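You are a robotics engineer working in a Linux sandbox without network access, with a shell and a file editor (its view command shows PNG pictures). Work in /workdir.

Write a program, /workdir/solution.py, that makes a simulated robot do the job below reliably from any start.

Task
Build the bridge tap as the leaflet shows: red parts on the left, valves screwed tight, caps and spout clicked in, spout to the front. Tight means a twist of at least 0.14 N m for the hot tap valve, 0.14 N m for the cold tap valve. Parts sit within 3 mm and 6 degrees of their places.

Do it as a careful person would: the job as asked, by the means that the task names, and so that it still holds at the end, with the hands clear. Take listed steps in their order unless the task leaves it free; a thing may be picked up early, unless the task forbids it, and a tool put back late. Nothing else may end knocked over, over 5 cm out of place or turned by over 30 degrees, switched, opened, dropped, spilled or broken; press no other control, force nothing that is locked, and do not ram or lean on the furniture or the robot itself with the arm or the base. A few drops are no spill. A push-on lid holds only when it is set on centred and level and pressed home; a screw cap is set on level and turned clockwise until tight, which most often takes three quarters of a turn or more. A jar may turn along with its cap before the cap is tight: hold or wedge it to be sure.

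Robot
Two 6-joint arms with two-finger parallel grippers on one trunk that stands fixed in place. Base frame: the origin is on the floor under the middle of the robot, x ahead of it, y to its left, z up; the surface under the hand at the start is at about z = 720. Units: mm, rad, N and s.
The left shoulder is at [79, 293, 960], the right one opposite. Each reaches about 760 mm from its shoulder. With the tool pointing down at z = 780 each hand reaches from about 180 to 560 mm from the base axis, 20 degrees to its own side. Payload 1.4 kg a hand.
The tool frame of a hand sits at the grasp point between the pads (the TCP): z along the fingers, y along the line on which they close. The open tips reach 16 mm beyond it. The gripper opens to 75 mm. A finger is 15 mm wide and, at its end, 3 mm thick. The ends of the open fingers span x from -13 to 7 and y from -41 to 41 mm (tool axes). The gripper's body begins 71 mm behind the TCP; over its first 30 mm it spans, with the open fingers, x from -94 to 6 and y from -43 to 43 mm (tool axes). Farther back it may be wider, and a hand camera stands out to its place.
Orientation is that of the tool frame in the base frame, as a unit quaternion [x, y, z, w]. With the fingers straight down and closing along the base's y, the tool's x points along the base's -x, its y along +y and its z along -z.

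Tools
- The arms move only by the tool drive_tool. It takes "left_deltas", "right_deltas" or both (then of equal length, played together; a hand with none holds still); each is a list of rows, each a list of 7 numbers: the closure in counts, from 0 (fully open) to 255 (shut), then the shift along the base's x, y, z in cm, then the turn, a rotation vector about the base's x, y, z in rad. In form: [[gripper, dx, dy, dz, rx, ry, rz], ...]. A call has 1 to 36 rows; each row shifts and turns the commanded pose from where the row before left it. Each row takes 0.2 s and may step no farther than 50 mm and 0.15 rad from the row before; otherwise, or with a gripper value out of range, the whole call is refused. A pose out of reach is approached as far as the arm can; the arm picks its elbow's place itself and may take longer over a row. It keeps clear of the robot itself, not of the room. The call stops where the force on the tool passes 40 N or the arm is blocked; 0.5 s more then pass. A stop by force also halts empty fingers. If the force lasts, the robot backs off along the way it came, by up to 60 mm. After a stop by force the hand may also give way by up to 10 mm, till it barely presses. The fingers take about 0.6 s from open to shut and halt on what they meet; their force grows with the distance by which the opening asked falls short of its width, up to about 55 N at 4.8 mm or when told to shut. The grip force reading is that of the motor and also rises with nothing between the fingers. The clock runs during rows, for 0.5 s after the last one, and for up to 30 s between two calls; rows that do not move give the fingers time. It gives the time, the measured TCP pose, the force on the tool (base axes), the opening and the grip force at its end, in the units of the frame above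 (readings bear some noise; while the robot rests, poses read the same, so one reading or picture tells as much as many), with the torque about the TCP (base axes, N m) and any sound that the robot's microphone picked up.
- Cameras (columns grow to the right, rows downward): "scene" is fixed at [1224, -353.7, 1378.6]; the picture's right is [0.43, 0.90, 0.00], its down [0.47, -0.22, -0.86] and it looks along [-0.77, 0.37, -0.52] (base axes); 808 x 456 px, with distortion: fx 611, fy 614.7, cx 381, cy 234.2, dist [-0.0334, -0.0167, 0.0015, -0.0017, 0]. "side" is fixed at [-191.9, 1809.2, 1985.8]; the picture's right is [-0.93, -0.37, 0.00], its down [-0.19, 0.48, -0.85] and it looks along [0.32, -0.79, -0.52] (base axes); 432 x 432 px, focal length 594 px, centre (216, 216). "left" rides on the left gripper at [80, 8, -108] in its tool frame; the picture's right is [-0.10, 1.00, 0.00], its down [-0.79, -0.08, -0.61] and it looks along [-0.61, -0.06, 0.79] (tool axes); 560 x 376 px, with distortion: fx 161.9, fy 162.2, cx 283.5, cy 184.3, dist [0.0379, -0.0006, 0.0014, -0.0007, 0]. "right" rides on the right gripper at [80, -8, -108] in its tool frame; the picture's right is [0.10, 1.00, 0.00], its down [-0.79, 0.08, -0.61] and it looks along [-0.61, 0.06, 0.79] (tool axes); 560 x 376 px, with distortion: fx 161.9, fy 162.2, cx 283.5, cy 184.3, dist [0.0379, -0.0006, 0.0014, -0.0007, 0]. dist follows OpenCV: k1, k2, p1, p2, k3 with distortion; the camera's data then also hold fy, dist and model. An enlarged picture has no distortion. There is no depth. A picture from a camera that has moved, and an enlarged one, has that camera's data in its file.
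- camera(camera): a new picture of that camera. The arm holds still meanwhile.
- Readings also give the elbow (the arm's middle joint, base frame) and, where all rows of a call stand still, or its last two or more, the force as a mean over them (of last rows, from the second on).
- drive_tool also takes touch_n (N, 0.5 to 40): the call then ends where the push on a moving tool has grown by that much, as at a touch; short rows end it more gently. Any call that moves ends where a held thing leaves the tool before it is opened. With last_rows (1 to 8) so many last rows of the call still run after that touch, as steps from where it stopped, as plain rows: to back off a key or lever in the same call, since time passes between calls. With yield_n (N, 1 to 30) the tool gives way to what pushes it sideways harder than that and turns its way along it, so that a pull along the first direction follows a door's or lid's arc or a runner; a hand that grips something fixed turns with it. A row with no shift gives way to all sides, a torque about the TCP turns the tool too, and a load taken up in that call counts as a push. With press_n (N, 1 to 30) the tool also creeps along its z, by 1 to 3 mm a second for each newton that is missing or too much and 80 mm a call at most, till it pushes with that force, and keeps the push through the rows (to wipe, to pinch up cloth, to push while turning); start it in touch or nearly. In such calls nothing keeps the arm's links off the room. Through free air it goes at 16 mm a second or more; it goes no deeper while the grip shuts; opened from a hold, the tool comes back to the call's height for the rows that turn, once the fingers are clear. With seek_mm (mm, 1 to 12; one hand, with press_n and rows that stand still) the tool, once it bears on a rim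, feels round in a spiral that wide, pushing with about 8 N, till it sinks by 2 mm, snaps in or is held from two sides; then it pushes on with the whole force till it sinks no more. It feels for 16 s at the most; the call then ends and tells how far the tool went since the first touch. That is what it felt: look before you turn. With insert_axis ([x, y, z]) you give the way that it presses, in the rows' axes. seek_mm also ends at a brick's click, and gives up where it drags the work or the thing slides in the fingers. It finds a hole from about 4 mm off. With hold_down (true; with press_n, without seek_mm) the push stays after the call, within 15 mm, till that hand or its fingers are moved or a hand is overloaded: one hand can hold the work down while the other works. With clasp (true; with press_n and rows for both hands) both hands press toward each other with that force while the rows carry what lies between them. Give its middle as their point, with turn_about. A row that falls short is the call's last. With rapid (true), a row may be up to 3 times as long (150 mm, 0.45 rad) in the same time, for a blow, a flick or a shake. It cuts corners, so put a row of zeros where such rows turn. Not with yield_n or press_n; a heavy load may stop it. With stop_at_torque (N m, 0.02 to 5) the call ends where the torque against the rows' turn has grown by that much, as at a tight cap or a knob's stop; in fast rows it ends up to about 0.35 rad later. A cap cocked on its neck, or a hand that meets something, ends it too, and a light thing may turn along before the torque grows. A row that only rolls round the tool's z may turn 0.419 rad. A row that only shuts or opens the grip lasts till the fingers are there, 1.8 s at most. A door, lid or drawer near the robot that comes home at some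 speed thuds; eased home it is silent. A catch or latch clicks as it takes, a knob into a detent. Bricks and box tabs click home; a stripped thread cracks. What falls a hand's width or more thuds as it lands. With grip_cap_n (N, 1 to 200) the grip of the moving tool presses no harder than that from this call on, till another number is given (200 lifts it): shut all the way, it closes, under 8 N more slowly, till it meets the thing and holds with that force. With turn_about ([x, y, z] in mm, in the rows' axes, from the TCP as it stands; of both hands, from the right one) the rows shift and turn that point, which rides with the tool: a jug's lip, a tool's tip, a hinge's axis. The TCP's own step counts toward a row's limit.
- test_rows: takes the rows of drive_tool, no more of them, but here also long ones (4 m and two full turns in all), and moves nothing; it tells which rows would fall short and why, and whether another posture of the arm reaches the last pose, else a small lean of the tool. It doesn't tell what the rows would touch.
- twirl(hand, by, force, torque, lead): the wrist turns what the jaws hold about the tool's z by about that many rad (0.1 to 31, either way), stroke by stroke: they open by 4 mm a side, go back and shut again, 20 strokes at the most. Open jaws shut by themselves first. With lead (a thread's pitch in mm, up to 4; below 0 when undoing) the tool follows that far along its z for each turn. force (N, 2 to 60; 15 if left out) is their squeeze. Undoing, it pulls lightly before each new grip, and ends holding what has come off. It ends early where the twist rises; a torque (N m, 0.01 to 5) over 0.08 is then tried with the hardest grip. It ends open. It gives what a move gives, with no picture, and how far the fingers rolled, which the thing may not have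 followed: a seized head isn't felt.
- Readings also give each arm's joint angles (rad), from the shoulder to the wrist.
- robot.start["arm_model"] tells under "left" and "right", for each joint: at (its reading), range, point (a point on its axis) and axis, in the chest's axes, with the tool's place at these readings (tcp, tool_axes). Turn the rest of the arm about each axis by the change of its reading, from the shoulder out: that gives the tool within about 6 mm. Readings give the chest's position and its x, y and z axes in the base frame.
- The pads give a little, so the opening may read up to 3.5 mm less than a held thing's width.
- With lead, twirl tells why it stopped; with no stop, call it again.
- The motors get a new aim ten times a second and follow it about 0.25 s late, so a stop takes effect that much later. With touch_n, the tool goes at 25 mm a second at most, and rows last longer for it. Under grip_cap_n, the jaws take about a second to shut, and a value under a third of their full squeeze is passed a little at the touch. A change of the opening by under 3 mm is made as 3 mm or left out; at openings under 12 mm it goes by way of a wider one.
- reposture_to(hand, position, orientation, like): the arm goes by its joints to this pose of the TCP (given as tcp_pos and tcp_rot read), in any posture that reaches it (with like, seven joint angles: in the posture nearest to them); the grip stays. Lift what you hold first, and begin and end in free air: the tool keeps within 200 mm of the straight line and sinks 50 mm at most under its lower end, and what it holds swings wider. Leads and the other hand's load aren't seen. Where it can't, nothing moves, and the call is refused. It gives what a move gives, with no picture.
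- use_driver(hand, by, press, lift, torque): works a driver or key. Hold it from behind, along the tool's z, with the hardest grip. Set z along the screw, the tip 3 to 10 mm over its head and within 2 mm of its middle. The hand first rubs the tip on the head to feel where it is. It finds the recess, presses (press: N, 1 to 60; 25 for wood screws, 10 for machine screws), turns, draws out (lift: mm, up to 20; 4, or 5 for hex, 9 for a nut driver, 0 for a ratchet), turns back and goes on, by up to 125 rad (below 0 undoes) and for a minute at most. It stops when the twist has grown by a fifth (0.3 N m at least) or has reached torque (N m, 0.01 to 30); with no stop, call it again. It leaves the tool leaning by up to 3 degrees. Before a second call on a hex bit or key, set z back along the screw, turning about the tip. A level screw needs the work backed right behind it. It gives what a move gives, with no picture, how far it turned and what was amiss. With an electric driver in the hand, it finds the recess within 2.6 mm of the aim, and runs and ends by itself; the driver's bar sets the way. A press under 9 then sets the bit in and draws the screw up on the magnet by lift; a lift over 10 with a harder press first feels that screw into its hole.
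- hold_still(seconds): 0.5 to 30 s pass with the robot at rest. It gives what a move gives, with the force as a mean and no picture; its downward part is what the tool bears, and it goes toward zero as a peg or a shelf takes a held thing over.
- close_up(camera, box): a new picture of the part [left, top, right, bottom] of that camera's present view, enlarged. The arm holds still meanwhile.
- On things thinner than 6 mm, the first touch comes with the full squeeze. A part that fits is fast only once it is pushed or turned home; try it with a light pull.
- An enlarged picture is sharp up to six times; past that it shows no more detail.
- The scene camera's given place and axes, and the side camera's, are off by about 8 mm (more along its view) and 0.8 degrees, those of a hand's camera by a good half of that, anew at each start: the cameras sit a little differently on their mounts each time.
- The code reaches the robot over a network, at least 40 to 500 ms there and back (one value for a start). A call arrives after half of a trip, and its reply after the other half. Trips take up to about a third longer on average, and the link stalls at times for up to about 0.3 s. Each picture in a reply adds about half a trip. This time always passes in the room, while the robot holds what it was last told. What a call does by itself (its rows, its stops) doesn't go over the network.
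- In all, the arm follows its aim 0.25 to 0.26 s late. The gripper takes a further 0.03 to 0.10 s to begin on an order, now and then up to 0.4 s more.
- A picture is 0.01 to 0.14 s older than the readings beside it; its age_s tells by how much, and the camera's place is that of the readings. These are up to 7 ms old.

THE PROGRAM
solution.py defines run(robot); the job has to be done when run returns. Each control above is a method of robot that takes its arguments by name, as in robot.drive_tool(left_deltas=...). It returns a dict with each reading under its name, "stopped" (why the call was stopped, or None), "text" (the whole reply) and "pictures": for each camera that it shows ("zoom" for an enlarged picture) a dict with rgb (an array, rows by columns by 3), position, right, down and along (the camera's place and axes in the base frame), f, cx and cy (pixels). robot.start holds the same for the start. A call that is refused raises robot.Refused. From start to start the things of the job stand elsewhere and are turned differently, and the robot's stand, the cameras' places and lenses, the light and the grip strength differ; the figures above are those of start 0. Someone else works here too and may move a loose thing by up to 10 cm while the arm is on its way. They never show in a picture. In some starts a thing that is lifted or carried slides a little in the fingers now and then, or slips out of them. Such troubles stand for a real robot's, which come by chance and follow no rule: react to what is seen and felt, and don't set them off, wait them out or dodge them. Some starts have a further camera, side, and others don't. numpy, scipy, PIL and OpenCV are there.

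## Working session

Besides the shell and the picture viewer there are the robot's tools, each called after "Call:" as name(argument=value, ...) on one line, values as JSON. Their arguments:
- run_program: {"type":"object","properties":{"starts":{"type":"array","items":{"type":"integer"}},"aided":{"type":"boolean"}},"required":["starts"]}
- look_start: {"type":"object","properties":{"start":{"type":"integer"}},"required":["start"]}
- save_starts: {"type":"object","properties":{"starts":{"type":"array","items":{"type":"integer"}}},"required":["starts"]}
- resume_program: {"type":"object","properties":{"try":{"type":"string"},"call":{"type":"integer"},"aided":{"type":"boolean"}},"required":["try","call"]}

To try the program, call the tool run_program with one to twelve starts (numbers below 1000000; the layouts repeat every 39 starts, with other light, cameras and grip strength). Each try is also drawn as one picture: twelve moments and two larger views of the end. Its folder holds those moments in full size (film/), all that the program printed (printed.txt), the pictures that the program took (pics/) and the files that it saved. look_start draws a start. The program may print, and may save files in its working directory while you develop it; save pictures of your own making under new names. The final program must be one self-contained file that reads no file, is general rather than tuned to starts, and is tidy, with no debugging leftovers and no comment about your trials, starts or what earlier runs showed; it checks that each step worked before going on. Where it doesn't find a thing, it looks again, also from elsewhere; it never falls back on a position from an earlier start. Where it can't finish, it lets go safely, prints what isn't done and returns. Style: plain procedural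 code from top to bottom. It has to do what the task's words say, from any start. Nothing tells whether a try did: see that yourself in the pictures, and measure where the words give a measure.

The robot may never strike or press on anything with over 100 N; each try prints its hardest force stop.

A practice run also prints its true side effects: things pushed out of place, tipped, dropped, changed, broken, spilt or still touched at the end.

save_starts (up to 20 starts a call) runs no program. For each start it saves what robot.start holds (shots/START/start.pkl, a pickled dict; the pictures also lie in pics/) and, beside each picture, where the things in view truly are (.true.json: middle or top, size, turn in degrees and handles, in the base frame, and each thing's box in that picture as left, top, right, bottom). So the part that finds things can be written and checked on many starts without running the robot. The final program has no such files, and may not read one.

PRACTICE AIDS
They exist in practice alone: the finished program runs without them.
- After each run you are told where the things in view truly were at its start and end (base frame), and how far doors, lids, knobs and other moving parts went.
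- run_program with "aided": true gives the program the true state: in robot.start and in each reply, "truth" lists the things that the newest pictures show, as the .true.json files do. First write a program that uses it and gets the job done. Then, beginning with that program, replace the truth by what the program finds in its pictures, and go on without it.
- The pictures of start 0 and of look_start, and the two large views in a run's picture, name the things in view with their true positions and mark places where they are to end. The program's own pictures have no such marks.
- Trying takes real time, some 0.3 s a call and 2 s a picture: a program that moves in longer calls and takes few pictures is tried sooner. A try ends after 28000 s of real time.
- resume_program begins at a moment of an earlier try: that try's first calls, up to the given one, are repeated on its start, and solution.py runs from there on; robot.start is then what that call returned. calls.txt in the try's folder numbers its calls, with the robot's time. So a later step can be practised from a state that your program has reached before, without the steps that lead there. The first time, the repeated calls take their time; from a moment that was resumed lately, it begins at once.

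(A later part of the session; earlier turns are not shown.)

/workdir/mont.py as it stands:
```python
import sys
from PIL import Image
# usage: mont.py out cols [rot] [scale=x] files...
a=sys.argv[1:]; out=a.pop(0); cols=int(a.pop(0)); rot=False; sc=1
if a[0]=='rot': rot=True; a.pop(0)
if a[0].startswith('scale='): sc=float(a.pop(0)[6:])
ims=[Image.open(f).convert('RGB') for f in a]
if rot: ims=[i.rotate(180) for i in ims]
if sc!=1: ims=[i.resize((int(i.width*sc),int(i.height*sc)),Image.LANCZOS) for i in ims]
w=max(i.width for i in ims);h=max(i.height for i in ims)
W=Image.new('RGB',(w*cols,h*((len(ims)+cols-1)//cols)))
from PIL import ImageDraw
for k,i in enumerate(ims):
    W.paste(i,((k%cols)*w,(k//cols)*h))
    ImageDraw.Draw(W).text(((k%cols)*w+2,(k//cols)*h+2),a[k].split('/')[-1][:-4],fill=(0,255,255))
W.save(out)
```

```bash
cd /workdir; for s in 37 35 4; do echo == $s; awk '/MARK hot cap/{p=1} /MARK bush/{p=0} p' runs/037_start$s/log.txt | grep -E "seat|MARK|PLAN|gripped|heard|cap 0|press" | sed -E 's/^\[[0-9]+ [0-9]+\] //; s/ +/ /g' | awk '{a[NR]=$0} END{for(i=1;i<=NR;i++){ if(a[i]~/^#[0-9]+ seat / && a[i+1]~/^#[0-9]+ seat / && a[i-1]~/^#[0-9]+ seat /) continue; if(a[i]~/^press/) continue; print a[i]}}' | cut -c1-120 | head -75; done
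```

```text
== 37
MARK hot cap cpu 106
PLAN hot cap -0.10 right None 0 [1, 12] -0.04 -0.06 0 0
#185 hot cap 0.64 [0.38 1.32 2.82]
#186 hot cap 0.56 [-0.2 -0.01 -0.43]
gripped hot cap 21.00 22
#187 seat 0.43 [1.6 1. 2.3] held 0.43 [11.1 0.6 15.1] at [-3.8 -1.6 19.6]
#190 seat 0.43 [-0.3 0.1 -0.3] held 0.42 [11.9 0.6 14.1] at [ 0.5 0.4 12.7]
MARK lined hot cap cpu 108
#191 seat 0.41 [-0.8 1.1 -2.9] held 0.38 [12.1 0.8 13.6] at [-0.1 0.1 9.1]
#192 seat 0.42 [ 0.9 -0.3 2.6] held 0.38 [12.1 0.7 13.7] at [0.8 0.2 9.1]
#193 seat 0.42 [-1. 1.2 0.3] held 0.41 [12.4 0.8 13.3] at [1.2 0.2 9.2]
#199 seat 0.45 [ 0.8 -0.5 0.4] held 0.42 [11.9 0.6 14. ] at [-0.1 0.5 13.6]
MARK lined hot cap cpu 111
#200 seat 0.43 [-0.7 0.6 -3. ] held 0.41 [12.4 0.6 13.3] at [-1.1 -0. 9.1]
#201 seat 0.44 [0.2 1. 2.4] held 0.44 [12.9 0.8 12.7] at [-0.9 -0.1 9.1]
#202 seat 0.43 [-0.1 1. 0.6] held 0.42 [13. 0.8 12.5] at [-0.4 -0. 9.1]
#209 seat 0.46 [-0.7 1.4 0.3] held 0.45 [11.9 0.4 14. ] at [ 1.4 1.5 13.3]
MARK lined hot cap cpu 114
#210 seat 0.43 [-0.1 0.3 -3. ] held 0.38 [12.8 0.8 12.9] at [-0.3 0.9 9. ]
#211 seat 0.43 [0.2 0.2 2.8] held 0.37 [12.6 0.7 13. ] at [0.7 1.1 9. ]
#212 seat 0.43 [-0.3 0.5 0.1] held 0.38 [12.7 0.7 12.9] at [1.2 1.1 9. ]
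#215 seat 0.45 [ 0.3 -0.9 -0.4] held 0.44 [12.2 0.6 13.5] at [-1.3 -0.6 13.1]
MARK lined hot cap cpu 116
#216 seat 0.42 [-0.3 0.5 -2.9] held 0.41 [13.1 0.7 12.3] at [-3.1 -1.5 9.1]
#217 seat 0.44 [ 0.3 -0.5 2. ] held 0.42 [13. 0.7 12.6] at [-2.3 -1.2 9. ]
#218 seat 0.43 [0.2 0.9 0.5] held 0.39 [13.7 0.8 11.5] at [-3.2 -1.7 9.2]
#221 seat 0.44 [-0.1 -0.1 -0.2] held 0.48 [11.8 0.8 13.9] at [ 2.6 1.3 10.7]
MARK lined hot cap cpu 118
#222 seat 0.43 [-0.3 0.5 -3. ] held 0.39 [12. 0.8 13.9] at [2.3 1.1 8.9]
#223 seat 0.42 [-1.6 0.3 2.5] held 0.43 [11.9 0.7 13.9] at [7.6 1.5 9.1]
#224 seat 0.42 [ 0.7 -0.8 0.7] held 0.40 [12.2 0.7 13.6] at [10.1 1.2 8.9]
#227 seat 0.42 [0.3 0.3 0.3] held 0.38 [11.9 0.2 14. ] at [-2. -1.4 9.7]
MARK lined hot cap cpu 120
#228 seat 0.40 [-0.4 0.2 -3.3] held 0.34 [12.1 0.3 13.7] at [-3.5 -2.1 7.7]
#229 seat 0.41 [1.7 0.5 2.6] held 0.38 [12.3 0.3 13.4] at [-3.6 -1.5 7.9]
#230 seat 0.40 [-0.6 0.1 -0.4] held 0.38 [12.5 0.4 13. ] at [-4.3 -1.5 8. ]
#232 hot cap 0.56 [5.4 4.83 3.17]
MARK hot cap cpu 122
PLAN hot cap -0.11 left None 0 [0, 12] -0.04 -0.08 0 0
#233 hot cap 0.74 [-0.35 -2.85 -3.48]
#234 hot cap 0.62 [-0.99 0.53 0.02]
gripped hot cap 20.80 22
#235 seat 0.39 [ 1.4 0.5 -0.8] held 0.42 [ 8.7 -0.1 19. ] at [-0.8 -2.9 22.4]
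#238 seat 0.36 [-0.4 -0.8 0.1] held 0.43 [ 8.8 -0.1 19. ] at [ 1. 0. 14.1]
MARK lined hot cap cpu 125
#239 seat 0.33 [-0.2 0.5 -0.9] held 0.48 [ 8.9 -0.1 18.7] at [ 0.4 -0.1 3.1]
#240 seat 0.35 [-0.2 0.1 -1.7] held 0.50 [ 8.8 -0.1 18.9] at [ 1.2 -0.8 1.8]
#241 seat 0.35 [ 0.9 -0.5 1.9] held 0.50 [ 8.9 -0.1 18.9] at [ 1.3 -1. 1.7]
REPLY ['heard: snap'] []
#242 seat 0.36 [-0.5 -0.1 0.1] held 0.51 [ 8.7 -0.1 19. ] at [ 1.1 -0.9 0.5]
#243 seated 0.47 0.64 off [ 2.2 -1.3 -0.7] h 0.8 yaw 46.0
MARK cold cap cpu 126
PLAN cold cap -0.07 right None 0 [1, 10] -0.03 -0.04 0 0
#244 cold cap 0.80 [ 0.75 -0.13 1.56]
#245 cold cap 0.75 [0.06 0.24 0.35]
gripped cold cap 20.80 22
#246 seat 0.28 [ 2.4 2.4 -0.6] held 0.63 [ 7.9 -0.1 17.6] at [-6.2 -2.6 27.6]
#255 seat 0.28 [-0.5 -0.1 -0.2] held 0.57 [ 8.1 -0. 17.3] at [ 0.7 0.2 14.2]
MARK lined cold cap cpu 131
#256 seat 0.28 [ 0.4 0.3 -2.5] held 0.56 [ 7.8 -0. 17.8] at [0.5 0.2 9.8]
#257 seat 0.28 [-0.5 0.5 2.8] held 0.52 [ 7.9 -0. 17.8] at [1.3 0.4 9.4]
#258 seat 0.29 [-0.6 0.7 0.4] held 0.53 [ 8. -0. 17.4] at [1.3 0.3 9.5]
#261 seat 0.28 [-0.2 0.8 0.3] held 0.59 [ 8.1 -0. 17.3] at [ 0.6 -0.2 14.5]
MARK lined cold cap cpu 134
#262 seat 0.27 [ 0.1 0.3 -2.7] held 0.55 [ 8. -0. 17.5] at [-0.4 -0.5 9.4]
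REPLY ['heard: snap'] []
#263 seat 0.26 [-0.8 -1.2 4.2] held 0.59 [ 8.1 -0. 17.5] at [-1.3 -0.3 1.6]
#264 seat 0.24 [ 0. -0. -0.] held 0.58 [ 8.1 -0.1 17.5] at [-1.3 -0.2 1.7]
#265 seated 0.29 0.70 off [1.9 1.3 3.4] h 0.2 yaw 14.1
== 35
MARK hot cap cpu 103
PLAN hot cap -0.16 right None 0 [1, 13] -0.08 -0.08 0 0
#181 hot cap 0.61 [-4.16 -1.67 0.58]
#182 hot cap 0.41 [ 0.64 0.24 -0.8 ]
gripped hot cap 20.40 22
#183 seat 0.39 [-1.3 -2. 0.9] held 0.53 [ 8.7 0.1 21.9] at [ 4.6 3.9 20.9]
#185 seat 0.38 [ 0.3 -0.4 0.1] held 0.42 [ 8.7 0.1 21.8] at [ 0.5 0.9 15.4]
MARK lined hot cap cpu 105
#186 seat 0.37 [ 0. 0. -1.5] held 0.46 [ 8.7 0.2 21.9] at [-0.1 0.5 6.9]
#187 seat 0.36 [-0.2 0.8 1.4] held 0.47 [ 8.6 0.2 22.1] at [1.3 0.7 6.9]
#188 seat 0.37 [ 0.1 -0.1 0.1] held 0.42 [ 8.6 0.2 22.1] at [2.9 0.9 6.8]
#193 seat 0.38 [ 0. -0.2 0. ] held 0.43 [ 8.5 0.3 22.2] at [ 0. 0.1 12.1]
MARK lined hot cap cpu 109
#194 seat 0.39 [-0.3 0.5 -1.6] held 0.47 [ 8.3 0. 22.5] at [ 0.2 -0.2 6.7]
#195 seat 0.37 [0.3 0. 1.2] held 0.45 [ 8.4 0.1 22.4] at [ 1.3 -0.1 6.8]
#196 seat 0.37 [-0.2 0.7 0.2] held 0.46 [ 8.9 0.1 19.6] at [ 0.3 -1.1 7.9]
#199 seat 0.38 [-0.1 -0.2 -0.2] held 0.51 [ 9.2 0.1 19.1] at [ 1.7 1.2 13.2]
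MARK lined hot cap cpu 112
#200 seat 0.38 [ 0.1 -0. -1.7] held 0.52 [ 9.1 0.1 19.3] at [1.7 1.1 5.9]
#201 seat 0.35 [0.4 0.2 1.7] held 0.48 [ 9.2 0.2 19.1] at [2.8 1.8 1.7]
#202 seat 0.35 [-0.3 0.2 -1.6] held 0.49 [ 9.3 0.1 19. ] at [2.8 1.8 1.7]
#203 seat 0.35 [ 1.6 -1.1 1.3] held 0.48 [ 9.4 0.2 18.9] at [2.7 1.7 1.7]
REPLY ['heard: snap'] []
#204 seat 0.36 [ 0.1 0.4 -0.1] held 0.48 [ 9.3 0.4 19.1] at [2.6 1.7 0.5]
#205 seated 0.30 0.42 off [ 0.5 -0.8 -0. ] h 1.4 yaw 10.5
MARK cold cap cpu 114
PLAN cold cap -0.09 right None 0 [1, 11] -0.03 -0.06 0 0
#206 cold cap 0.78 [-2.44 -0.45 1.23]
#207 cold cap 0.67 [-0.88 -0.41 -0.08]
gripped cold cap 20.50 22
#208 seat 0.45 [-1.5 0. 0.1] held 0.71 [ 7.5 -0.2 16.9] at [-0.3 -1.2 28.1]
#210 seat 0.43 [ 0.7 -0.8 0.1] held 0.68 [ 7.3 -0.2 17.2] at [ 0.5 0.7 13. ]
MARK lined cold cap cpu 116
#211 seat 0.44 [ 0. 0.2 -1.1] held 0.66 [ 7.2 -0.2 17.3] at [0.1 0.5 6.5]
#212 seat 0.43 [ 0.2 -0.3 0.9] held 0.64 [ 7.1 -0.2 17.4] at [0.8 0.3 6.5]
#213 seat 0.42 [ 1. -0.2 0. ] held 0.64 [ 7.2 -0.2 17.4] at [0.5 0.1 6.2]
#214 seat 0.40 [-0.9 -0.6 0.2] held 0.65 [ 7.3 -0.2 17.3] at [ 0.7 0. 17.6]
MARK lined cold cap cpu 117
#215 seat 0.43 [-0.8 -0. -0.9] held 0.64 [ 7.2 -0.2 17.4] at [ 0.2 -0. 5.9]
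#216 seat 0.45 [0.2 0.1 0.9] held 0.63 [ 7.1 -0.2 17.4] at [-0.3 -0.4 3.1]
#217 seat 0.43 [-0.3 0.3 -1. ] held 0.64 [ 7.2 -0.2 17.3] at [-0.2 -0.3 3. ]
REPLY ['heard: snap'] []
#218 seat 0.44 [ 0.7 -0.3 1.5] held 0.67 [ 7.3 -0.2 17. ] at [-0.4 -0.3 1.4]
#219 seated 0.43 0.72 off [-0.8 -0.2 0.8] h 1.1 yaw 16.1
== 4
MARK hot cap cpu 108
PLAN hot cap -0.13 left None 0 [0, 11] -0.06 -0.07 0 0
#176 hot cap 0.83 [2.13 0.62 2.08]
#177 hot cap 0.76 [-0.76 -0.04 0.09]
gripped hot cap 20.30 22
#178 seat 0.51 [0.9 1.3 0.1] held 0.62 [ 7.9 0.1 17.5] at [-0.5 -0.5 27.7]
#180 seat 0.49 [ 0.3 -0.1 -0.4] held 0.61 [ 8.5 0.2 16.6] at [ 0.4 -0.5 12.7]
MARK lined hot cap cpu 110
#181 seat 0.46 [-0.6 0.4 -1.1] held 0.60 [ 8.3 0.2 17. ] at [ 0.9 -0.7 6.7]
#182 seat 0.46 [ 0.9 -0.3 1.1] held 0.57 [ 8.3 0.2 16.9] at [ 0.6 -0.6 6.8]
#183 seat 0.47 [-0.4 -0.7 0.1] held 0.59 [ 8.3 0.2 16.9] at [ 0.3 -0.2 6.1]
#185 seat 0.49 [-0.5 0.8 -1.1] held 0.57 [ 9.3 0.6 15.2] at [ 0.9 -0.4 15.1]
MARK lined hot cap cpu 111
#186 seat 0.48 [ 0.8 -0.8 -1. ] held 0.54 [ 9.9 0.9 14.3] at [-1. 0.5 9.1]
#187 seat 0.47 [0.9 0.1 1.1] held 0.53 [ 9.9 0.8 14.3] at [-1. 0.4 9. ]
#188 seat 0.47 [-0.1 -0. -0.1] held 0.53 [10. 0.9 14.2] at [-1.3 0.6 9.1]
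#190 seat 0.46 [-0.3 -0.1 -0.3] held 0.53 [ 9.9 0.7 14.4] at [ 2.2 -0.4 13.2]
MARK lined hot cap cpu 112
#191 seat 0.46 [ 0.4 0. -1.6] held 0.54 [ 9.8 0.7 14.6] at [ 1.9 -0.2 9.4]
#192 seat 0.45 [ 0.2 -0.3 1.7] held 0.50 [ 8.1 0.2 16.9] at [ 7.5 -1.5 8.7]
#193 seat 0.44 [ 0.2 -0.4 -0.4] held 0.50 [ 7.8 0. 17.4] at [ 8.8 -1.4 8.6]
#195 seat 0.45 [ 0.4 0.3 -0.1] held 0.51 [ 7.8 0.1 17.3] at [-1.3 -0.2 13.8]
MARK lined hot cap cpu 113
#196 seat 0.42 [-0.1 0.3 -0.9] held 0.52 [ 8.2 0.2 16.9] at [-1.1 0.2 3.1]
#197 seat 0.44 [ 0.3 0. -0.2] held 0.51 [ 8.2 0.2 16.9] at [-0.8 0.1 3.1]
#198 seat 0.43 [ 0.5 -0.5 1.3] held 0.50 [ 8.6 0.3 16.4] at [-1.1 0.4 3.2]
REPLY ['heard: snap'] []
#199 seat 0.47 [-0. 0. 0.2] held 0.54 [ 8.5 0.2 16.5] at [-1.1 0.5 1.6]
#200 seated 0.45 0.71 off [0.9 0.1 1.1] h 1.0 yaw 49.6
MARK cold cap cpu 114
PLAN cold cap -0.09 right None 0 [1, 10] -0.04 -0.04 0 0
#201 cold cap 0.85 [-0.6 0.53 -0.14]
#202 cold cap 0.77 [-0.4 0.45 0.18]
gripped cold cap 20.30 22
#203 seat 0.51 [ 0.6 0.1 -1.2] held 0.58 [ 6.1 -0.1 19.8] at [-0.2 0.3 26. ]
#205 seat 0.51 [-0. -0.2 0.2] held 0.65 [ 5.8 -0.1 19.7] at [-0.3 0.4 8.8]
MARK lined cold cap cpu 116
#206 seat 0.50 [-0.8 0.5 -1.8] held 0.68 [ 6.4 -0.2 18.9] at [-1.3 -0.6 3.4]
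#207 seat 0.50 [ 0.2 -0.1 -0.3] held 0.69 [ 6.4 -0.2 18.8] at [-1.3 -0.7 3.4]
REPLY ['heard: snap'] []
#208 seat 0.49 [0.3 0.7 1.6] held 0.69 [ 6.3 -0.2 18.8] at [-1.2 -0.8 2. ]
#209 seated 0.51 0.82 off [-0.3 0.4 -3.3] h 1.0 yaw 15.4
```

```bash
cd /workdir/runs; python3 /workdir/mont.py /tmp/m.png 3 037_start37/v/190.jpg 037_start37/v/191.jpg 037_start37/v/256.jpg 037_start35/v/186.jpg 037_start35/v/211.jpg 037_start35/v/216.jpg 037_start4/v/181.jpg 037_start4/v/186.jpg 037_start4/v/196.jpg
```

```text
(no output)
```

View /tmp/m.png

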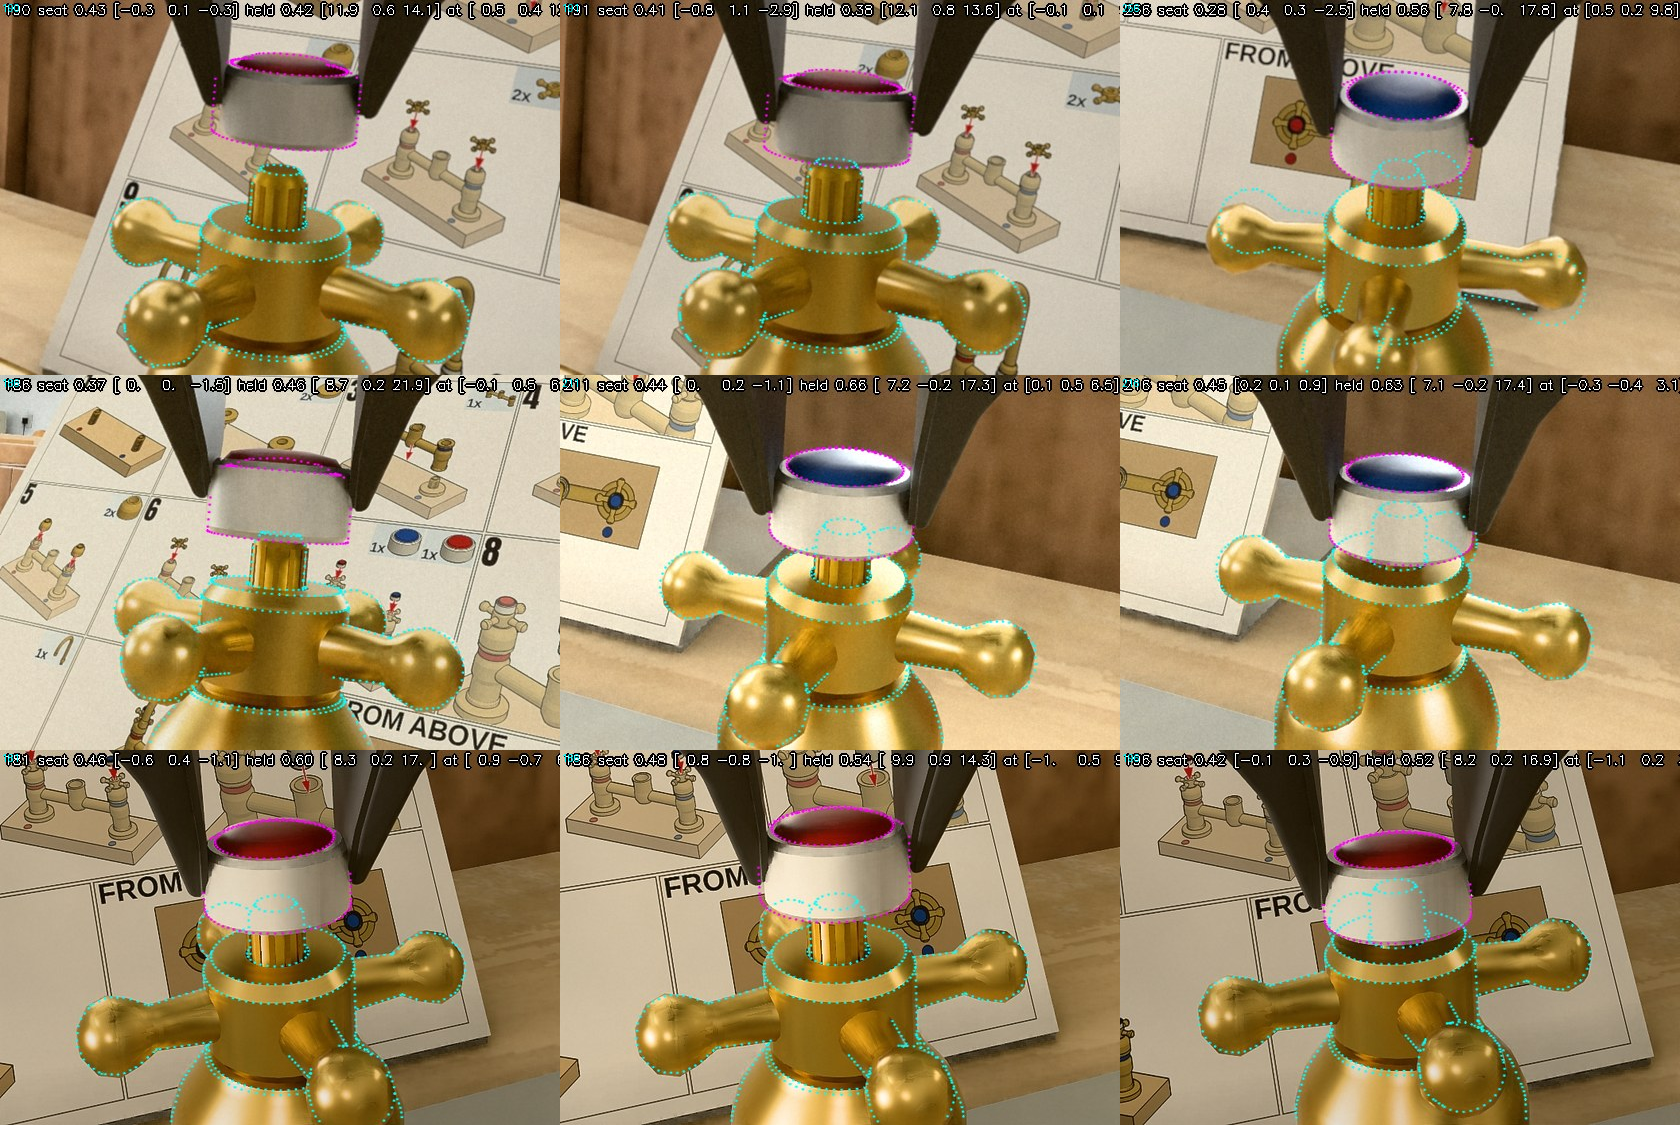

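```bash
cd /workdir; ls; ls dev; wc -l final_037.py dev/p_*.py; cat solution.py | head -50
```

```text
dev
final_037.py
lay.py
lg.sh
mont.py
pics
py
res.sh
runs
shots
solution.py
start0
truth_all.txt
__pycache__
b.py
base0.py
bias.py
bias2.py
build.py
c1.py
c2.py
c3.py
cal_fits.pkl
dbg.py
dims.json
dims.py
ed.py
exp_insert.py
fake.py
final.py
fits_body.pkl
fits_bush.pkl
fits_cap.pkl
fits_deck.pkl
fits_flange.pkl
fits_handle.pkl
fits_shroud.pkl
fits_spout.pkl
fits_valve.pkl
fk.py
head.txt
hooks.py
hv.py
kin.py
old
p_arm.py
p_find.py
p_fit.py
p_hold.py
p_main.py
p_math.py
p_parts.py
p_plan.py
p_see.py
p_solid.py
p_stage.py
p_start.py
p_work.py
plot.py
refine.py
shr.py
shr2.py
shr3.py
shr4.py
shr5.py
strk.py
stub.py
sv.py
t1.py
t2.py
t3.py
t4.py
trace_print.py
wrapper.py
  2197 final_037.py
   152 dev/p_arm.py
   260 dev/p_find.py
   117 dev/p_fit.py
   395 dev/p_hold.py
   166 dev/p_main.py
    87 dev/p_math.py
   130 dev/p_parts.py
   246 dev/p_plan.py
   132 dev/p_see.py
   179 dev/p_solid.py
   167 dev/p_stage.py
    84 dev/p_start.py
   115 dev/p_work.py
  4427 total
import sys; sys.path.insert(0,'/workdir/dev')
import hooks, p_main
def run(robot):
    p_main.run(hooks.Proxy(robot))
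```

```bash
cd /workdir; cp final_037.py solution.py; python3 -c "import ast;ast.parse(open('solution.py').read())"; sed -n 1,330p solution.py
```

```text
"""Builds the bridge tap.

Each hand's camera is calibrated on the deck, and the loose parts are found by fitting their outlines to its pictures.
Every part is then picked, turned over or passed on where need be, steered onto its seat by eye and checked there.
"""
import itertools
import re

import numpy as np
import cv2
from scipy.optimize import least_squares
from scipy.spatial import ConvexHull
from scipy.spatial.transform import Rotation

X, Y, Z = np.eye(3)


# ---------------------------------------------------------------- poses (4 x 4, mm)

def unit(v):
    return np.asarray(v, float) / (np.linalg.norm(v) + 1e-12)


def rot(vector):
    return cv2.Rodrigues(np.array(vector, float))[0]


def rotvec(R):
    return Rotation.from_matrix(R).as_rotvec()


def pose(p=(0, 0, 0), R=None):
    T = np.eye(4)
    T[:3, 3] = p
    if R is not None:
        T[:3, :3] = R
    return T


def inv(T):
    return pose(-T[:3, :3].T @ T[:3, 3], T[:3, :3].T)


def apply(T, points):
    points = np.asarray(points, float)
    if T.ndim == 3:
        return points @ T[:, :3, :3].transpose(0, 2, 1) + (T[:, :3, 3] if points.ndim == 1 else T[:, None, :3, 3])
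    return points @ T[:3, :3].T + T[:3, 3]


def shifted(T, by):
    return pose(by) @ T


def turned(T, vector, about):
    R = rot(vector)
    return pose(about - R @ about, R) @ T


def swing(a, b):
    """The smallest rotation vector that takes direction a to direction b."""
    a, b = unit(a), unit(b)
    c = np.cross(a, b)
    if np.linalg.norm(c) < 1e-9:
        return np.zeros(3) if a @ b > 0 else np.pi * unit(np.cross(a, Y if abs(a[0]) > .9 else X))
    return unit(c) * np.arctan2(np.linalg.norm(c), a @ b)


def wrap(angle, period=2 * np.pi):
    return (angle + period / 2) % period - period / 2


def heading(v):
    return np.arctan2(v[1], v[0])


def lean(T):
    return np.arccos(np.clip(T[2, 2], -1, 1))


def spin(angle):
    return pose(R=rot(Z * angle))


def between(A, B, share):
    return pose(A[:3, 3] + share * (B - A)[:3, 3], rot(share * rotvec(B[:3, :3] @ A[:3, :3].T)) @ A[:3, :3])


def tool_pose(p, azimuth, pitch):
    """The tool at p, leaning from straight down by pitch toward the azimuth."""
    return pose(p, rot(Z * azimuth) @ rot(-Y * pitch) @ np.diag([-1., 1, -1]))


# ---------------------------------------------------------------- solids and their outlines

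def lathe(profile, origin=(0, 0, 0), axis=Z, seen=True):
    """A turned solid. The profile runs anticlockwise through (radius, height, is the corner a visible line)."""
    a = np.array(profile, float)
    d = np.diff(a[:, :2], axis=0)
    length = np.linalg.norm(d, axis=1)
    along = d / length[:, None]
    normal = np.c_[along[:, 1], -along[:, 0]]
    T = pose(origin, rot(swing(Z, axis)))
    mid = (a[:, 1].max() + a[:, 1].min()) / 2
    return dict(T=T, rz=a[:, :2], line=a[:, 2] > 0, along=along, normal=normal, length=length, seen=seen,
                level=(normal * a[:-1, :2]).sum(1), middle=apply(T, [0, 0, mid]),
                reach=np.hypot(a[:, 0], a[:, 1] - mid).max())


def hull(points, seen=True, lined=True):
    """The convex solid round these points. Without lined, only its silhouette shows."""
    points = np.array(points, float)
    h = ConvexHull(points)
    face, corner = np.nonzero(h.neighbors > np.arange(len(h.neighbors))[:, None])
    other = h.neighbors[face, corner]
    bent = (h.equations[face, :3] * h.equations[other, :3]).sum(1) < .9999
    face, corner, other = face[bent], corner[bent], other[bent]
    middle = points.mean(0)
    return dict(T=np.eye(4), normal=h.equations[:, :3], level=-h.equations[:, 3], seen=seen, lined=lined,
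                start=points[h.simplices[face, (corner + 1) % 3]], end=points[h.simplices[face, (corner + 2) % 3]],
                faces=np.c_[face, other], middle=middle, reach=np.linalg.norm(points - middle, axis=1).max())


def box(x0, x1, y0, y1, z0, z1, seen=True):
    return hull([(x, y, z) for x in (x0, x1) for y in (y0, y1) for z in (z0, z1)], seen)


def moved(solids, T, seen=True):
    return [dict(s, T=T @ s['T'], middle=apply(T, s['middle']), seen=seen and s['seen']) for s in solids]


def spread(lengths, step):
    """For pieces of these lengths: the piece and the fraction along it of evenly spaced samples."""
    count = np.maximum(1, np.round(lengths / step)).astype(int)
    piece = np.repeat(np.arange(len(count)), count)
    return piece, (np.arange(len(piece)) - (np.cumsum(count) - count)[piece] + .5) / count[piece]


def solid_outline(s, eye, step):
    """Points, tangents and outward directions of the lines that one solid shows to an eye (its own frame)."""
    if 'rz' not in s:
        facing = (s['normal'] @ eye > s['level'])[s['faces']].sum(1)
        shown = facing > 0 if s['lined'] else facing == 1
        start, run = s['start'][shown], (s['end'] - s['start'])[shown]
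        length = np.linalg.norm(run, axis=1)
        i, t = spread(length, step)
        return start[i] + t[:, None] * run[i], (run / length[:, None])[i], s['normal'][s['faces'][shown]].sum(1)[i]
    rz, normal = s['rz'], s['normal']
    away, bearing = np.hypot(eye[0], eye[1]), heading(eye)
    i, t = spread(2 * np.pi * rz[:, 0], step)
    angle = 2 * np.pi * t
    before, after = np.maximum(i - 1, 0), np.minimum(i, len(normal) - 1)
    if np.allclose(rz[0], rz[-1]):
        before = (i - 1) % len(normal)
    front = [normal[k, 0] * away * np.cos(angle) + normal[k, 1] * eye[2] > s['level'][k] for k in (before, after)]
    keep = ((front[0] != front[1]) | (s['line'][i] & front[0])) & (rz[i, 0] > 1) & (i < len(rz) - 1)
    rings = np.c_[rz[i], angle, np.zeros((len(i), 2)), np.ones(len(i)), normal[before] + normal[after]][keep]
    with np.errstate(divide='ignore', invalid='ignore'):
        graze = (s['level'] - normal[:, 1] * eye[2]) / (normal[:, 0] * away)
    k = np.flatnonzero((np.abs(graze) < 1) & (normal[:, 0] > 0) & (s['length'] > .4 * step))
    i, t = spread(s['length'][k], step)
    k = k[i]
    flank = np.c_[rz[k] + s['along'][k] * (t * s['length'][k])[:, None], np.arccos(graze[k]), s['along'][k],
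                  np.zeros(len(k)), normal[k]]
    r, z, angle, dr, dz, around, nr, nz = np.r_[rings, flank, flank * [1, 1, -1, 1, 1, 1, 1, 1]].T
    c, n = np.cos(angle + bearing), np.sin(angle + bearing)
    return np.c_[r * c, r * n, z], np.c_[dr * c - around * n, dr * n + around * c, dz], np.c_[nr * c, nr * n, nz]


def hidden(solids, points, eye):
    """Which points have one of the solids between them and the eye."""
    out = np.zeros(len(points), bool)
    rays = eye - points
    span = np.linalg.norm(rays, axis=1)
    rays = rays / span[:, None]
    for s in solids:
        to = s['middle'] - points
        ahead = np.clip((to * rays).sum(1), 0, span)
        k = np.flatnonzero(~out & (((to - ahead[:, None] * rays) ** 2).sum(1) < s['reach'] ** 2))
        if not len(k):
            continue
        p, d = apply(inv(s['T']), points[k]), rays[k] @ s['T'][:3, :3]
        with np.errstate(divide='ignore', invalid='ignore'):
            if 'rz' in s:
                nr, nz = s['normal'].T
                g, h = s['level'] - nz * p[:, 2:], -nz * d[:, 2:]
                a = nr ** 2 * (d[:, :2] ** 2).sum(1)[:, None] - h * h
                b = nr ** 2 * (p[:, :2] * d[:, :2]).sum(1)[:, None] - g * h
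                c = nr ** 2 * (p[:, :2] ** 2).sum(1)[:, None] - g * g
                root = np.sqrt(b * b - a * c + 1e-9)
                for t in ((-b - root) / a, (-b + root) / a):
                    r = np.hypot(p[:, :1] + t * d[:, :1], p[:, 1:2] + t * d[:, 1:2]) - s['rz'][:-1, 0]
                    z = p[:, 2:] + t * d[:, 2:] - s['rz'][:-1, 1]
                    on = r * s['along'][:, 0] + z * s['along'][:, 1]
                    hit = (t > 0) & (t < span[k, None]) & (on >= 0) & (on <= s['length']) & (abs(r * nr + z * nz) < .05)
                    out[k] |= hit.any(1)
            else:
                rate = d @ s['normal'].T
                t = (s['level'] - p @ s['normal'].T) / (rate + 1e-12)
                enter, leave = np.where(rate < 0, t, 0).max(1), np.where(rate >= 0, t, 1e9).min(1)
                out[k] |= (enter < leave) & (enter < span[k])
    return out


def outline(solids, T, view, screens=(), gap=6):
    """The visible lines of a thing at pose T, about gap pixels apart: points and tangents in the thing's frame."""
    eye = apply(inv(T), view['T'][:3, 3])
    found = []
    for s in solids:
        if s['seen']:
            step = gap * max(np.linalg.norm(s['middle'] - eye), 90) / view['f']
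            p, t, n = solid_outline(s, apply(inv(s['T']), eye), step)
            found.append(np.c_[apply(s['T'], p), t @ s['T'][:3, :3].T, n @ s['T'][:3, :3].T])
    found = np.concatenate(found)
    found = found[in_view(view, apply(T, found[:, :3]), 3)]
    lifted = found[:, :3] + .25 * found[:, 6:]
    found = found[~hidden(list(solids) + moved(screens, inv(T)), lifted, eye)]
    return found[:, :3], found[:, 3:6]


def project(view, points):
    c = apply(inv(view['T']), points)
    return c[..., :2] / np.maximum(c[..., 2:], 1) * view['f'] + view['c'], c[..., 2]


def in_view(view, points, margin=0):
    uv, depth = project(view, points)
    return (depth > 20) & (uv >= margin).all(-1) & (uv <= np.array(view['rgb'].shape[1::-1]) - 1 - margin).all(-1)


def distance(solids, points, far=40):
    """How far points are from the nearest of the solids (below 0 inside one), up to far."""
    flat = points.reshape(-1, 3)
    out = np.full(len(flat), float(far))
    low, high = flat.min(0), flat.max(0)
    for s in solids:
        span = s['reach'] + far
        if (s['middle'] < low - span).any() or (s['middle'] > high + span).any():
            continue
        k = np.flatnonzero(((flat - s['middle']) ** 2).sum(1) < span ** 2)
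        p = apply(inv(s['T']), flat[k])
        if 'rz' in s:
            r, z = np.hypot(p[:, :1], p[:, 1:2]) - s['rz'][:-1, 0], p[:, 2:] - s['rz'][:-1, 1]
            on = r * s['along'][:, 0] + z * s['along'][:, 1]
            off = r * s['normal'][:, 0] + z * s['normal'][:, 1]
            d = np.sqrt((off ** 2 + (on - np.clip(on, 0, s['length'])) ** 2).min(1))
            rise = s['along'][:, 1] * s['length']
            d[(((z >= 0) != (z >= rise)) & (off * rise < 0)).sum(1) % 2 == 1] *= -1
        else:
            d = (p @ s['normal'].T - s['level']).max(1)
        out[k] = np.minimum(out[k], d)
    return out.reshape(points.shape[:-1])


def skin(solids, step):
    """Points about a step apart over the solids: on the edges of flat-sided ones, all round turned ones."""
    found = []
    for s in solids:
        if 'rz' in s:
            i, t = spread(s['length'], step)
            ring = np.r_[s['rz'][i] + s['along'][i] * (t * s['length'][i])[:, None], s['rz'][s['line']]]
            i, t = spread(2 * np.pi * ring[:, 0], step)
            p = np.c_[ring[i, 0] * np.cos(2 * np.pi * t), ring[i, 0] * np.sin(2 * np.pi * t), ring[i, 1]]
        else:
            run = s['end'] - s['start']
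            i, t = spread(np.linalg.norm(run, axis=1), step)
            p = np.r_[s['start'], s['end'], s['start'][i] + t[:, None] * run[i]]
        found.append(apply(s['T'], p))
    found = np.concatenate(found)
    return found[np.unique(np.round(found / (.6 * step)), axis=0, return_index=True)[1]]


# ---------------------------------------------------------------- fitting outlines to pictures

def make_view(picture):
    """A picture without distortion, with its camera pose and its maps of colour edges."""
    axes = np.array([picture['right'], picture['down'], picture['along']], float).T
    u, _, v = np.linalg.svd(axes)
    rgb = np.asarray(picture['rgb'], np.float32)
    tone = np.sqrt(cv2.GaussianBlur(rgb, (0, 0), .9) + 8) * 16
    r, g, b = cv2.split(tone)
    layers = cv2.merge([(r + g + b) * .25, (r + g) * .6 - b * 1.2, (r - g) * 1.1])
    dx, dy = cv2.Sobel(layers, -1, 1, 0, scale=.125), cv2.Sobel(layers, -1, 0, 1, scale=.125)
    xx, yy, xy = (dx * dx).sum(2), (dy * dy).sum(2), (dx * dy).sum(2)
    faint = max(1.0, 5 * float(np.percentile(xx + yy, 30)))
    return dict(T=pose(picture['position'], u @ v), f=float(picture['f']), rgb=rgb,
                c=np.array([picture['cx'], picture['cy']], float) - .5,
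                edges=cv2.merge([xx - yy, 2 * xy, xx + yy]) / faint)


def sample(image, uv):
    flat = np.ascontiguousarray(uv.reshape(len(uv), -1, 2), np.float32)
    return cv2.remap(image, flat, None, cv2.INTER_LINEAR).reshape(uv.shape[:-1] + image.shape[2:])


def across(view, T, points, tangents):
    """Pixels of outline points, and the picture's directions across the outline there."""
    uv = project(view, apply(T, points))[0]
    d = project(view, apply(T, points + .1 * tangents))[0] - uv
    d /= np.linalg.norm(d, axis=1)[:, None] + 1e-9
    return uv, np.c_[-d[:, 1], d[:, 0]]


def edges_near(view, uv, normal, reach):
    """Offsets and weights of the like-directed edges on a short line across each outline point."""
    steps = np.arange(-reach - 1, reach + 2)
    e = sample(view['edges'], uv[:, None] + normal[:, None] * steps[:, None])
    aligned = e[..., 0] * (normal[:, :1] ** 2 - normal[:, 1:] ** 2) + e[..., 1] * 2 * normal[:, :1] * normal[:, 1:]
    size = np.sqrt(np.maximum(aligned + e[..., 2], 0) / 2)
    a, b, c = size[:, :-2], size[:, 1:-1], size[:, 2:]
    peak = (b >= a) & (b > c)
    weight = np.clip(aligned / (e[..., 2] + 2), 0, 1)[:, 1:-1] ** 3 * peak
    return steps[1:-1] + .5 * (a - c) / np.where(peak, a - 2 * b + c, -1) * peak, weight


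def pixel_rates(view, T, points, normal, pivot):
    """How fast outline points cross the picture as the thing shifts, and turns about the pivot."""
    world = apply(T, points)
    c = apply(inv(view['T']), world)
    g = np.c_[normal, -(normal * c[:, :2]).sum(1) / c[:, 2]] * (view['f'] / c[:, 2:]) @ view['T'][:3, :3].T
    return np.c_[g, np.cross(world - pivot, g)]


def fit(solids, T, views, doubt, pivot=None, screens=(), reach=8, prior=None):
    """Moves a thing from pose T till its outline lies on the edges of the views. doubt is the spread of the prior
    pose (three shifts, three turns about the pivot). Gives the pose, the share of outline found and the spread left."""
    prior = T if prior is None else prior
    local = np.zeros(3) if pivot is None else pivot
    stiffness = np.diag(1 / np.square(doubt))
    share, info = 0.0, stiffness
```

Call:
run_program(starts=[50,51,56])

```text
start 50: the program ran to its end; ended at 1778 s after 941 calls; force stops 0; side effects: none; picture: runs/038_start50/film.png
truly, at the start (base frame, mm): deck flange middle [458.0, 67.0, 744.0], turned 175.0 degrees; deck flange middle [402.0, 427.0, 744.0], turned -139.0 degrees; bridge body middle [318.0, 41.0, 769.0], turned 135.0 degrees; valve shroud middle [603.0, -140.0, 750.0], turned -26.0 degrees; cross handle middle [495.0, -95.0, 746.0], turned -90.0 degrees; valve shroud middle [325.0, -147.0, 732.0], turned -26.0 degrees; cross handle middle [456.0, -218.0, 746.0], turned 128.0 degrees; spout bush middle [410.0, 262.0, 755.0], turned -29.0 degrees; hot tap valve middle [655.0, -85.0, 774.0], turned -90.0 degrees; hot index cap middle [401.0, -91.0, 744.0], turned 85.0 degrees; cold tap valve middle [655.0, -150.0, 774.0], turned -90.0 degrees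; cold index cap middle [420.0, -145.0, 744.0], turned -90.0 degrees; swan neck spout middle [611.0, 387.0, 760.0], turned 110.0 degrees; oak tap deck middle [560.0, 110.0, 770.0], turned -90.0 degrees; tap kit board middle [540.0, 110.0, 740.0], turned -90.0 degrees
truly, at the end (base frame, mm): deck flange middle [561.0, 20.0, 774.0], turned 174.0 degrees; deck flange middle [561.0, 200.0, 774.0], turned -170.0 degrees; bridge body middle [561.0, 110.0, 819.0], turned -91.0 degrees; valve shroud middle [560.0, 19.0, 862.0], turned -10.0 degrees; cross handle middle [561.0, 200.0, 882.0], turned -91.0 degrees; valve shroud middle [561.0, 200.0, 862.0], turned 26.0 degrees; cross handle middle [560.0, 20.0, 882.0], turned 180.0 degrees; spout bush middle [561.0, 110.0, 850.0], turned -47.0 degrees; hot tap valve middle [562.0, 200.0, 864.0], turned -75.0 degrees; hot index cap middle [562.0, 200.0, 897.0], turned 114.0 degrees; cold tap valve middle [560.0, 20.0, 864.0], turned -76.0 degrees; cold index cap middle [560.0, 20.0, 897.0], turned -114.0 degrees; swan neck spout middle [502.0, 102.0, 950.0], turned -83.0 degrees
Not done: the spout is not square.

start 51: the program ran to its end; ended at 1281 s after 614 calls; force stops 0; side effects: none; picture: runs/038_start51/film.png
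truly, at the start (base frame, mm): deck flange middle [348.0, 162.0, 735.0], turned -119.0 degrees; deck flange middle [407.0, 340.0, 744.0], turned 5.0 degrees; bridge body middle [428.0, 10.0, 777.0], turned -90.0 degrees; valve shroud middle [328.0, -57.0, 732.0], turned 29.0 degrees; cross handle middle [357.0, -133.0, 736.0], turned -94.0 degrees; valve shroud middle [603.0, -217.0, 750.0], turned 88.0 degrees; cross handle middle [431.0, -313.0, 746.0], turned -41.0 degrees; spout bush middle [356.0, 274.0, 737.0], turned 50.0 degrees; hot tap valve middle [655.0, -185.0, 774.0], turned -90.0 degrees; hot index cap middle [420.0, -185.0, 744.0], turned -90.0 degrees; cold tap valve middle [655.0, -250.0, 774.0], turned -90.0 degrees; cold index cap middle [429.0, -230.0, 744.0], turned 8.0 degrees; swan neck spout middle [611.0, 287.0, 760.0], turned 110.0 degrees; oak tap deck middle [560.0, 10.0, 770.0], turned -90.0 degrees; tap kit board middle [540.0, 10.0, 740.0], turned -90.0 degrees
truly, at the end (base frame, mm): deck flange middle [560.0, -80.0, 774.0], turned -166.0 degrees; deck flange middle [560.0, 100.0, 774.0], turned -29.0 degrees; bridge body middle [560.0, 10.0, 819.0], turned -90.0 degrees; valve shroud middle [560.0, 101.0, 862.0], turned 58.0 degrees; cross handle middle [560.0, 100.0, 882.0], turned -1.0 degrees; valve shroud middle [560.0, -80.0, 862.0], turned 105.0 degrees; cross handle middle [560.0, -80.0, 882.0], turned 0.0 degrees; spout bush middle [560.0, 10.0, 850.0], turned 4.0 degrees; hot tap valve middle [561.0, 100.0, 864.0], turned -58.0 degrees; hot index cap middle [561.0, 100.0, 897.0], turned -60.0 degrees; cold tap valve middle [560.0, -80.0, 864.0], turned -59.0 degrees; cold index cap middle [560.0, -80.0, 897.0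], turned 23.0 degrees; swan neck spout middle [501.0, 10.0, 950.0], turned -90.0 degrees
The tap is built.

start 56: the program ran to its end; ended at 1364 s after 699 calls; force stops 0; side effects: none; picture: runs/038_start56/film.png
truly, at the start (base frame, mm): deck flange middle [382.0, 260.0, 744.0], turned 48.0 degrees; deck flange middle [354.0, 370.0, 736.0], turned 77.0 degrees; bridge body middle [377.0, 152.0, 769.0], turned 10.0 degrees; valve shroud middle [547.0, -150.0, 750.0], turned 8.0 degrees; cross handle middle [335.0, -157.0, 728.0], turned -168.0 degrees; valve shroud middle [353.0, 51.0, 732.0], turned 15.0 degrees; cross handle middle [463.0, -262.0, 746.0], turned -143.0 degrees; spout bush middle [438.0, 346.0, 755.0], turned 142.0 degrees; hot tap valve middle [655.0, -135.0, 774.0], turned -90.0 degrees; hot index cap middle [420.0, -135.0, 744.0], turned -90.0 degrees; cold tap valve middle [655.0, -200.0, 774.0], turned -90.0 degrees; cold index cap middle [420.0, -195.0, 744.0], turned -90.0 degrees; swan neck spout middle [611.0, 337.0, 760.0], turned 111.0 degrees; oak tap deck middle [560.0, 60.0, 770.0], turned -90.0 degrees; tap kit board middle [540.0, 60.0, 740.0], turned -90.0 degrees
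truly, at the end (base frame, mm): deck flange middle [560.0, 150.0, 774.0], turned 47.0 degrees; deck flange middle [561.0, -30.0, 774.0], turned 104.0 degrees; bridge body middle [561.0, 60.0, 819.0], turned -90.0 degrees; valve shroud middle [560.0, -30.0, 862.0], turned 23.0 degrees; cross handle middle [561.0, 150.0, 882.0], turned -90.0 degrees; valve shroud middle [561.0, 150.0, 862.0], turned 15.0 degrees; cross handle middle [561.0, -30.0, 882.0], turned -90.0 degrees; spout bush middle [562.0, 59.0, 849.0], turned 113.0 degrees; hot tap valve middle [562.0, 150.0, 864.0], turned -59.0 degrees; hot index cap middle [562.0, 150.0, 897.0], turned -59.0 degrees; cold tap valve middle [561.0, -30.0, 864.0], turned -74.0 degrees; cold index cap middle [561.0, -30.0, 897.0], turned -74.0 degrees; swan neck spout middle [502.0, 62.0, 950.0], turned -92.0 degrees
The tap is built.
```

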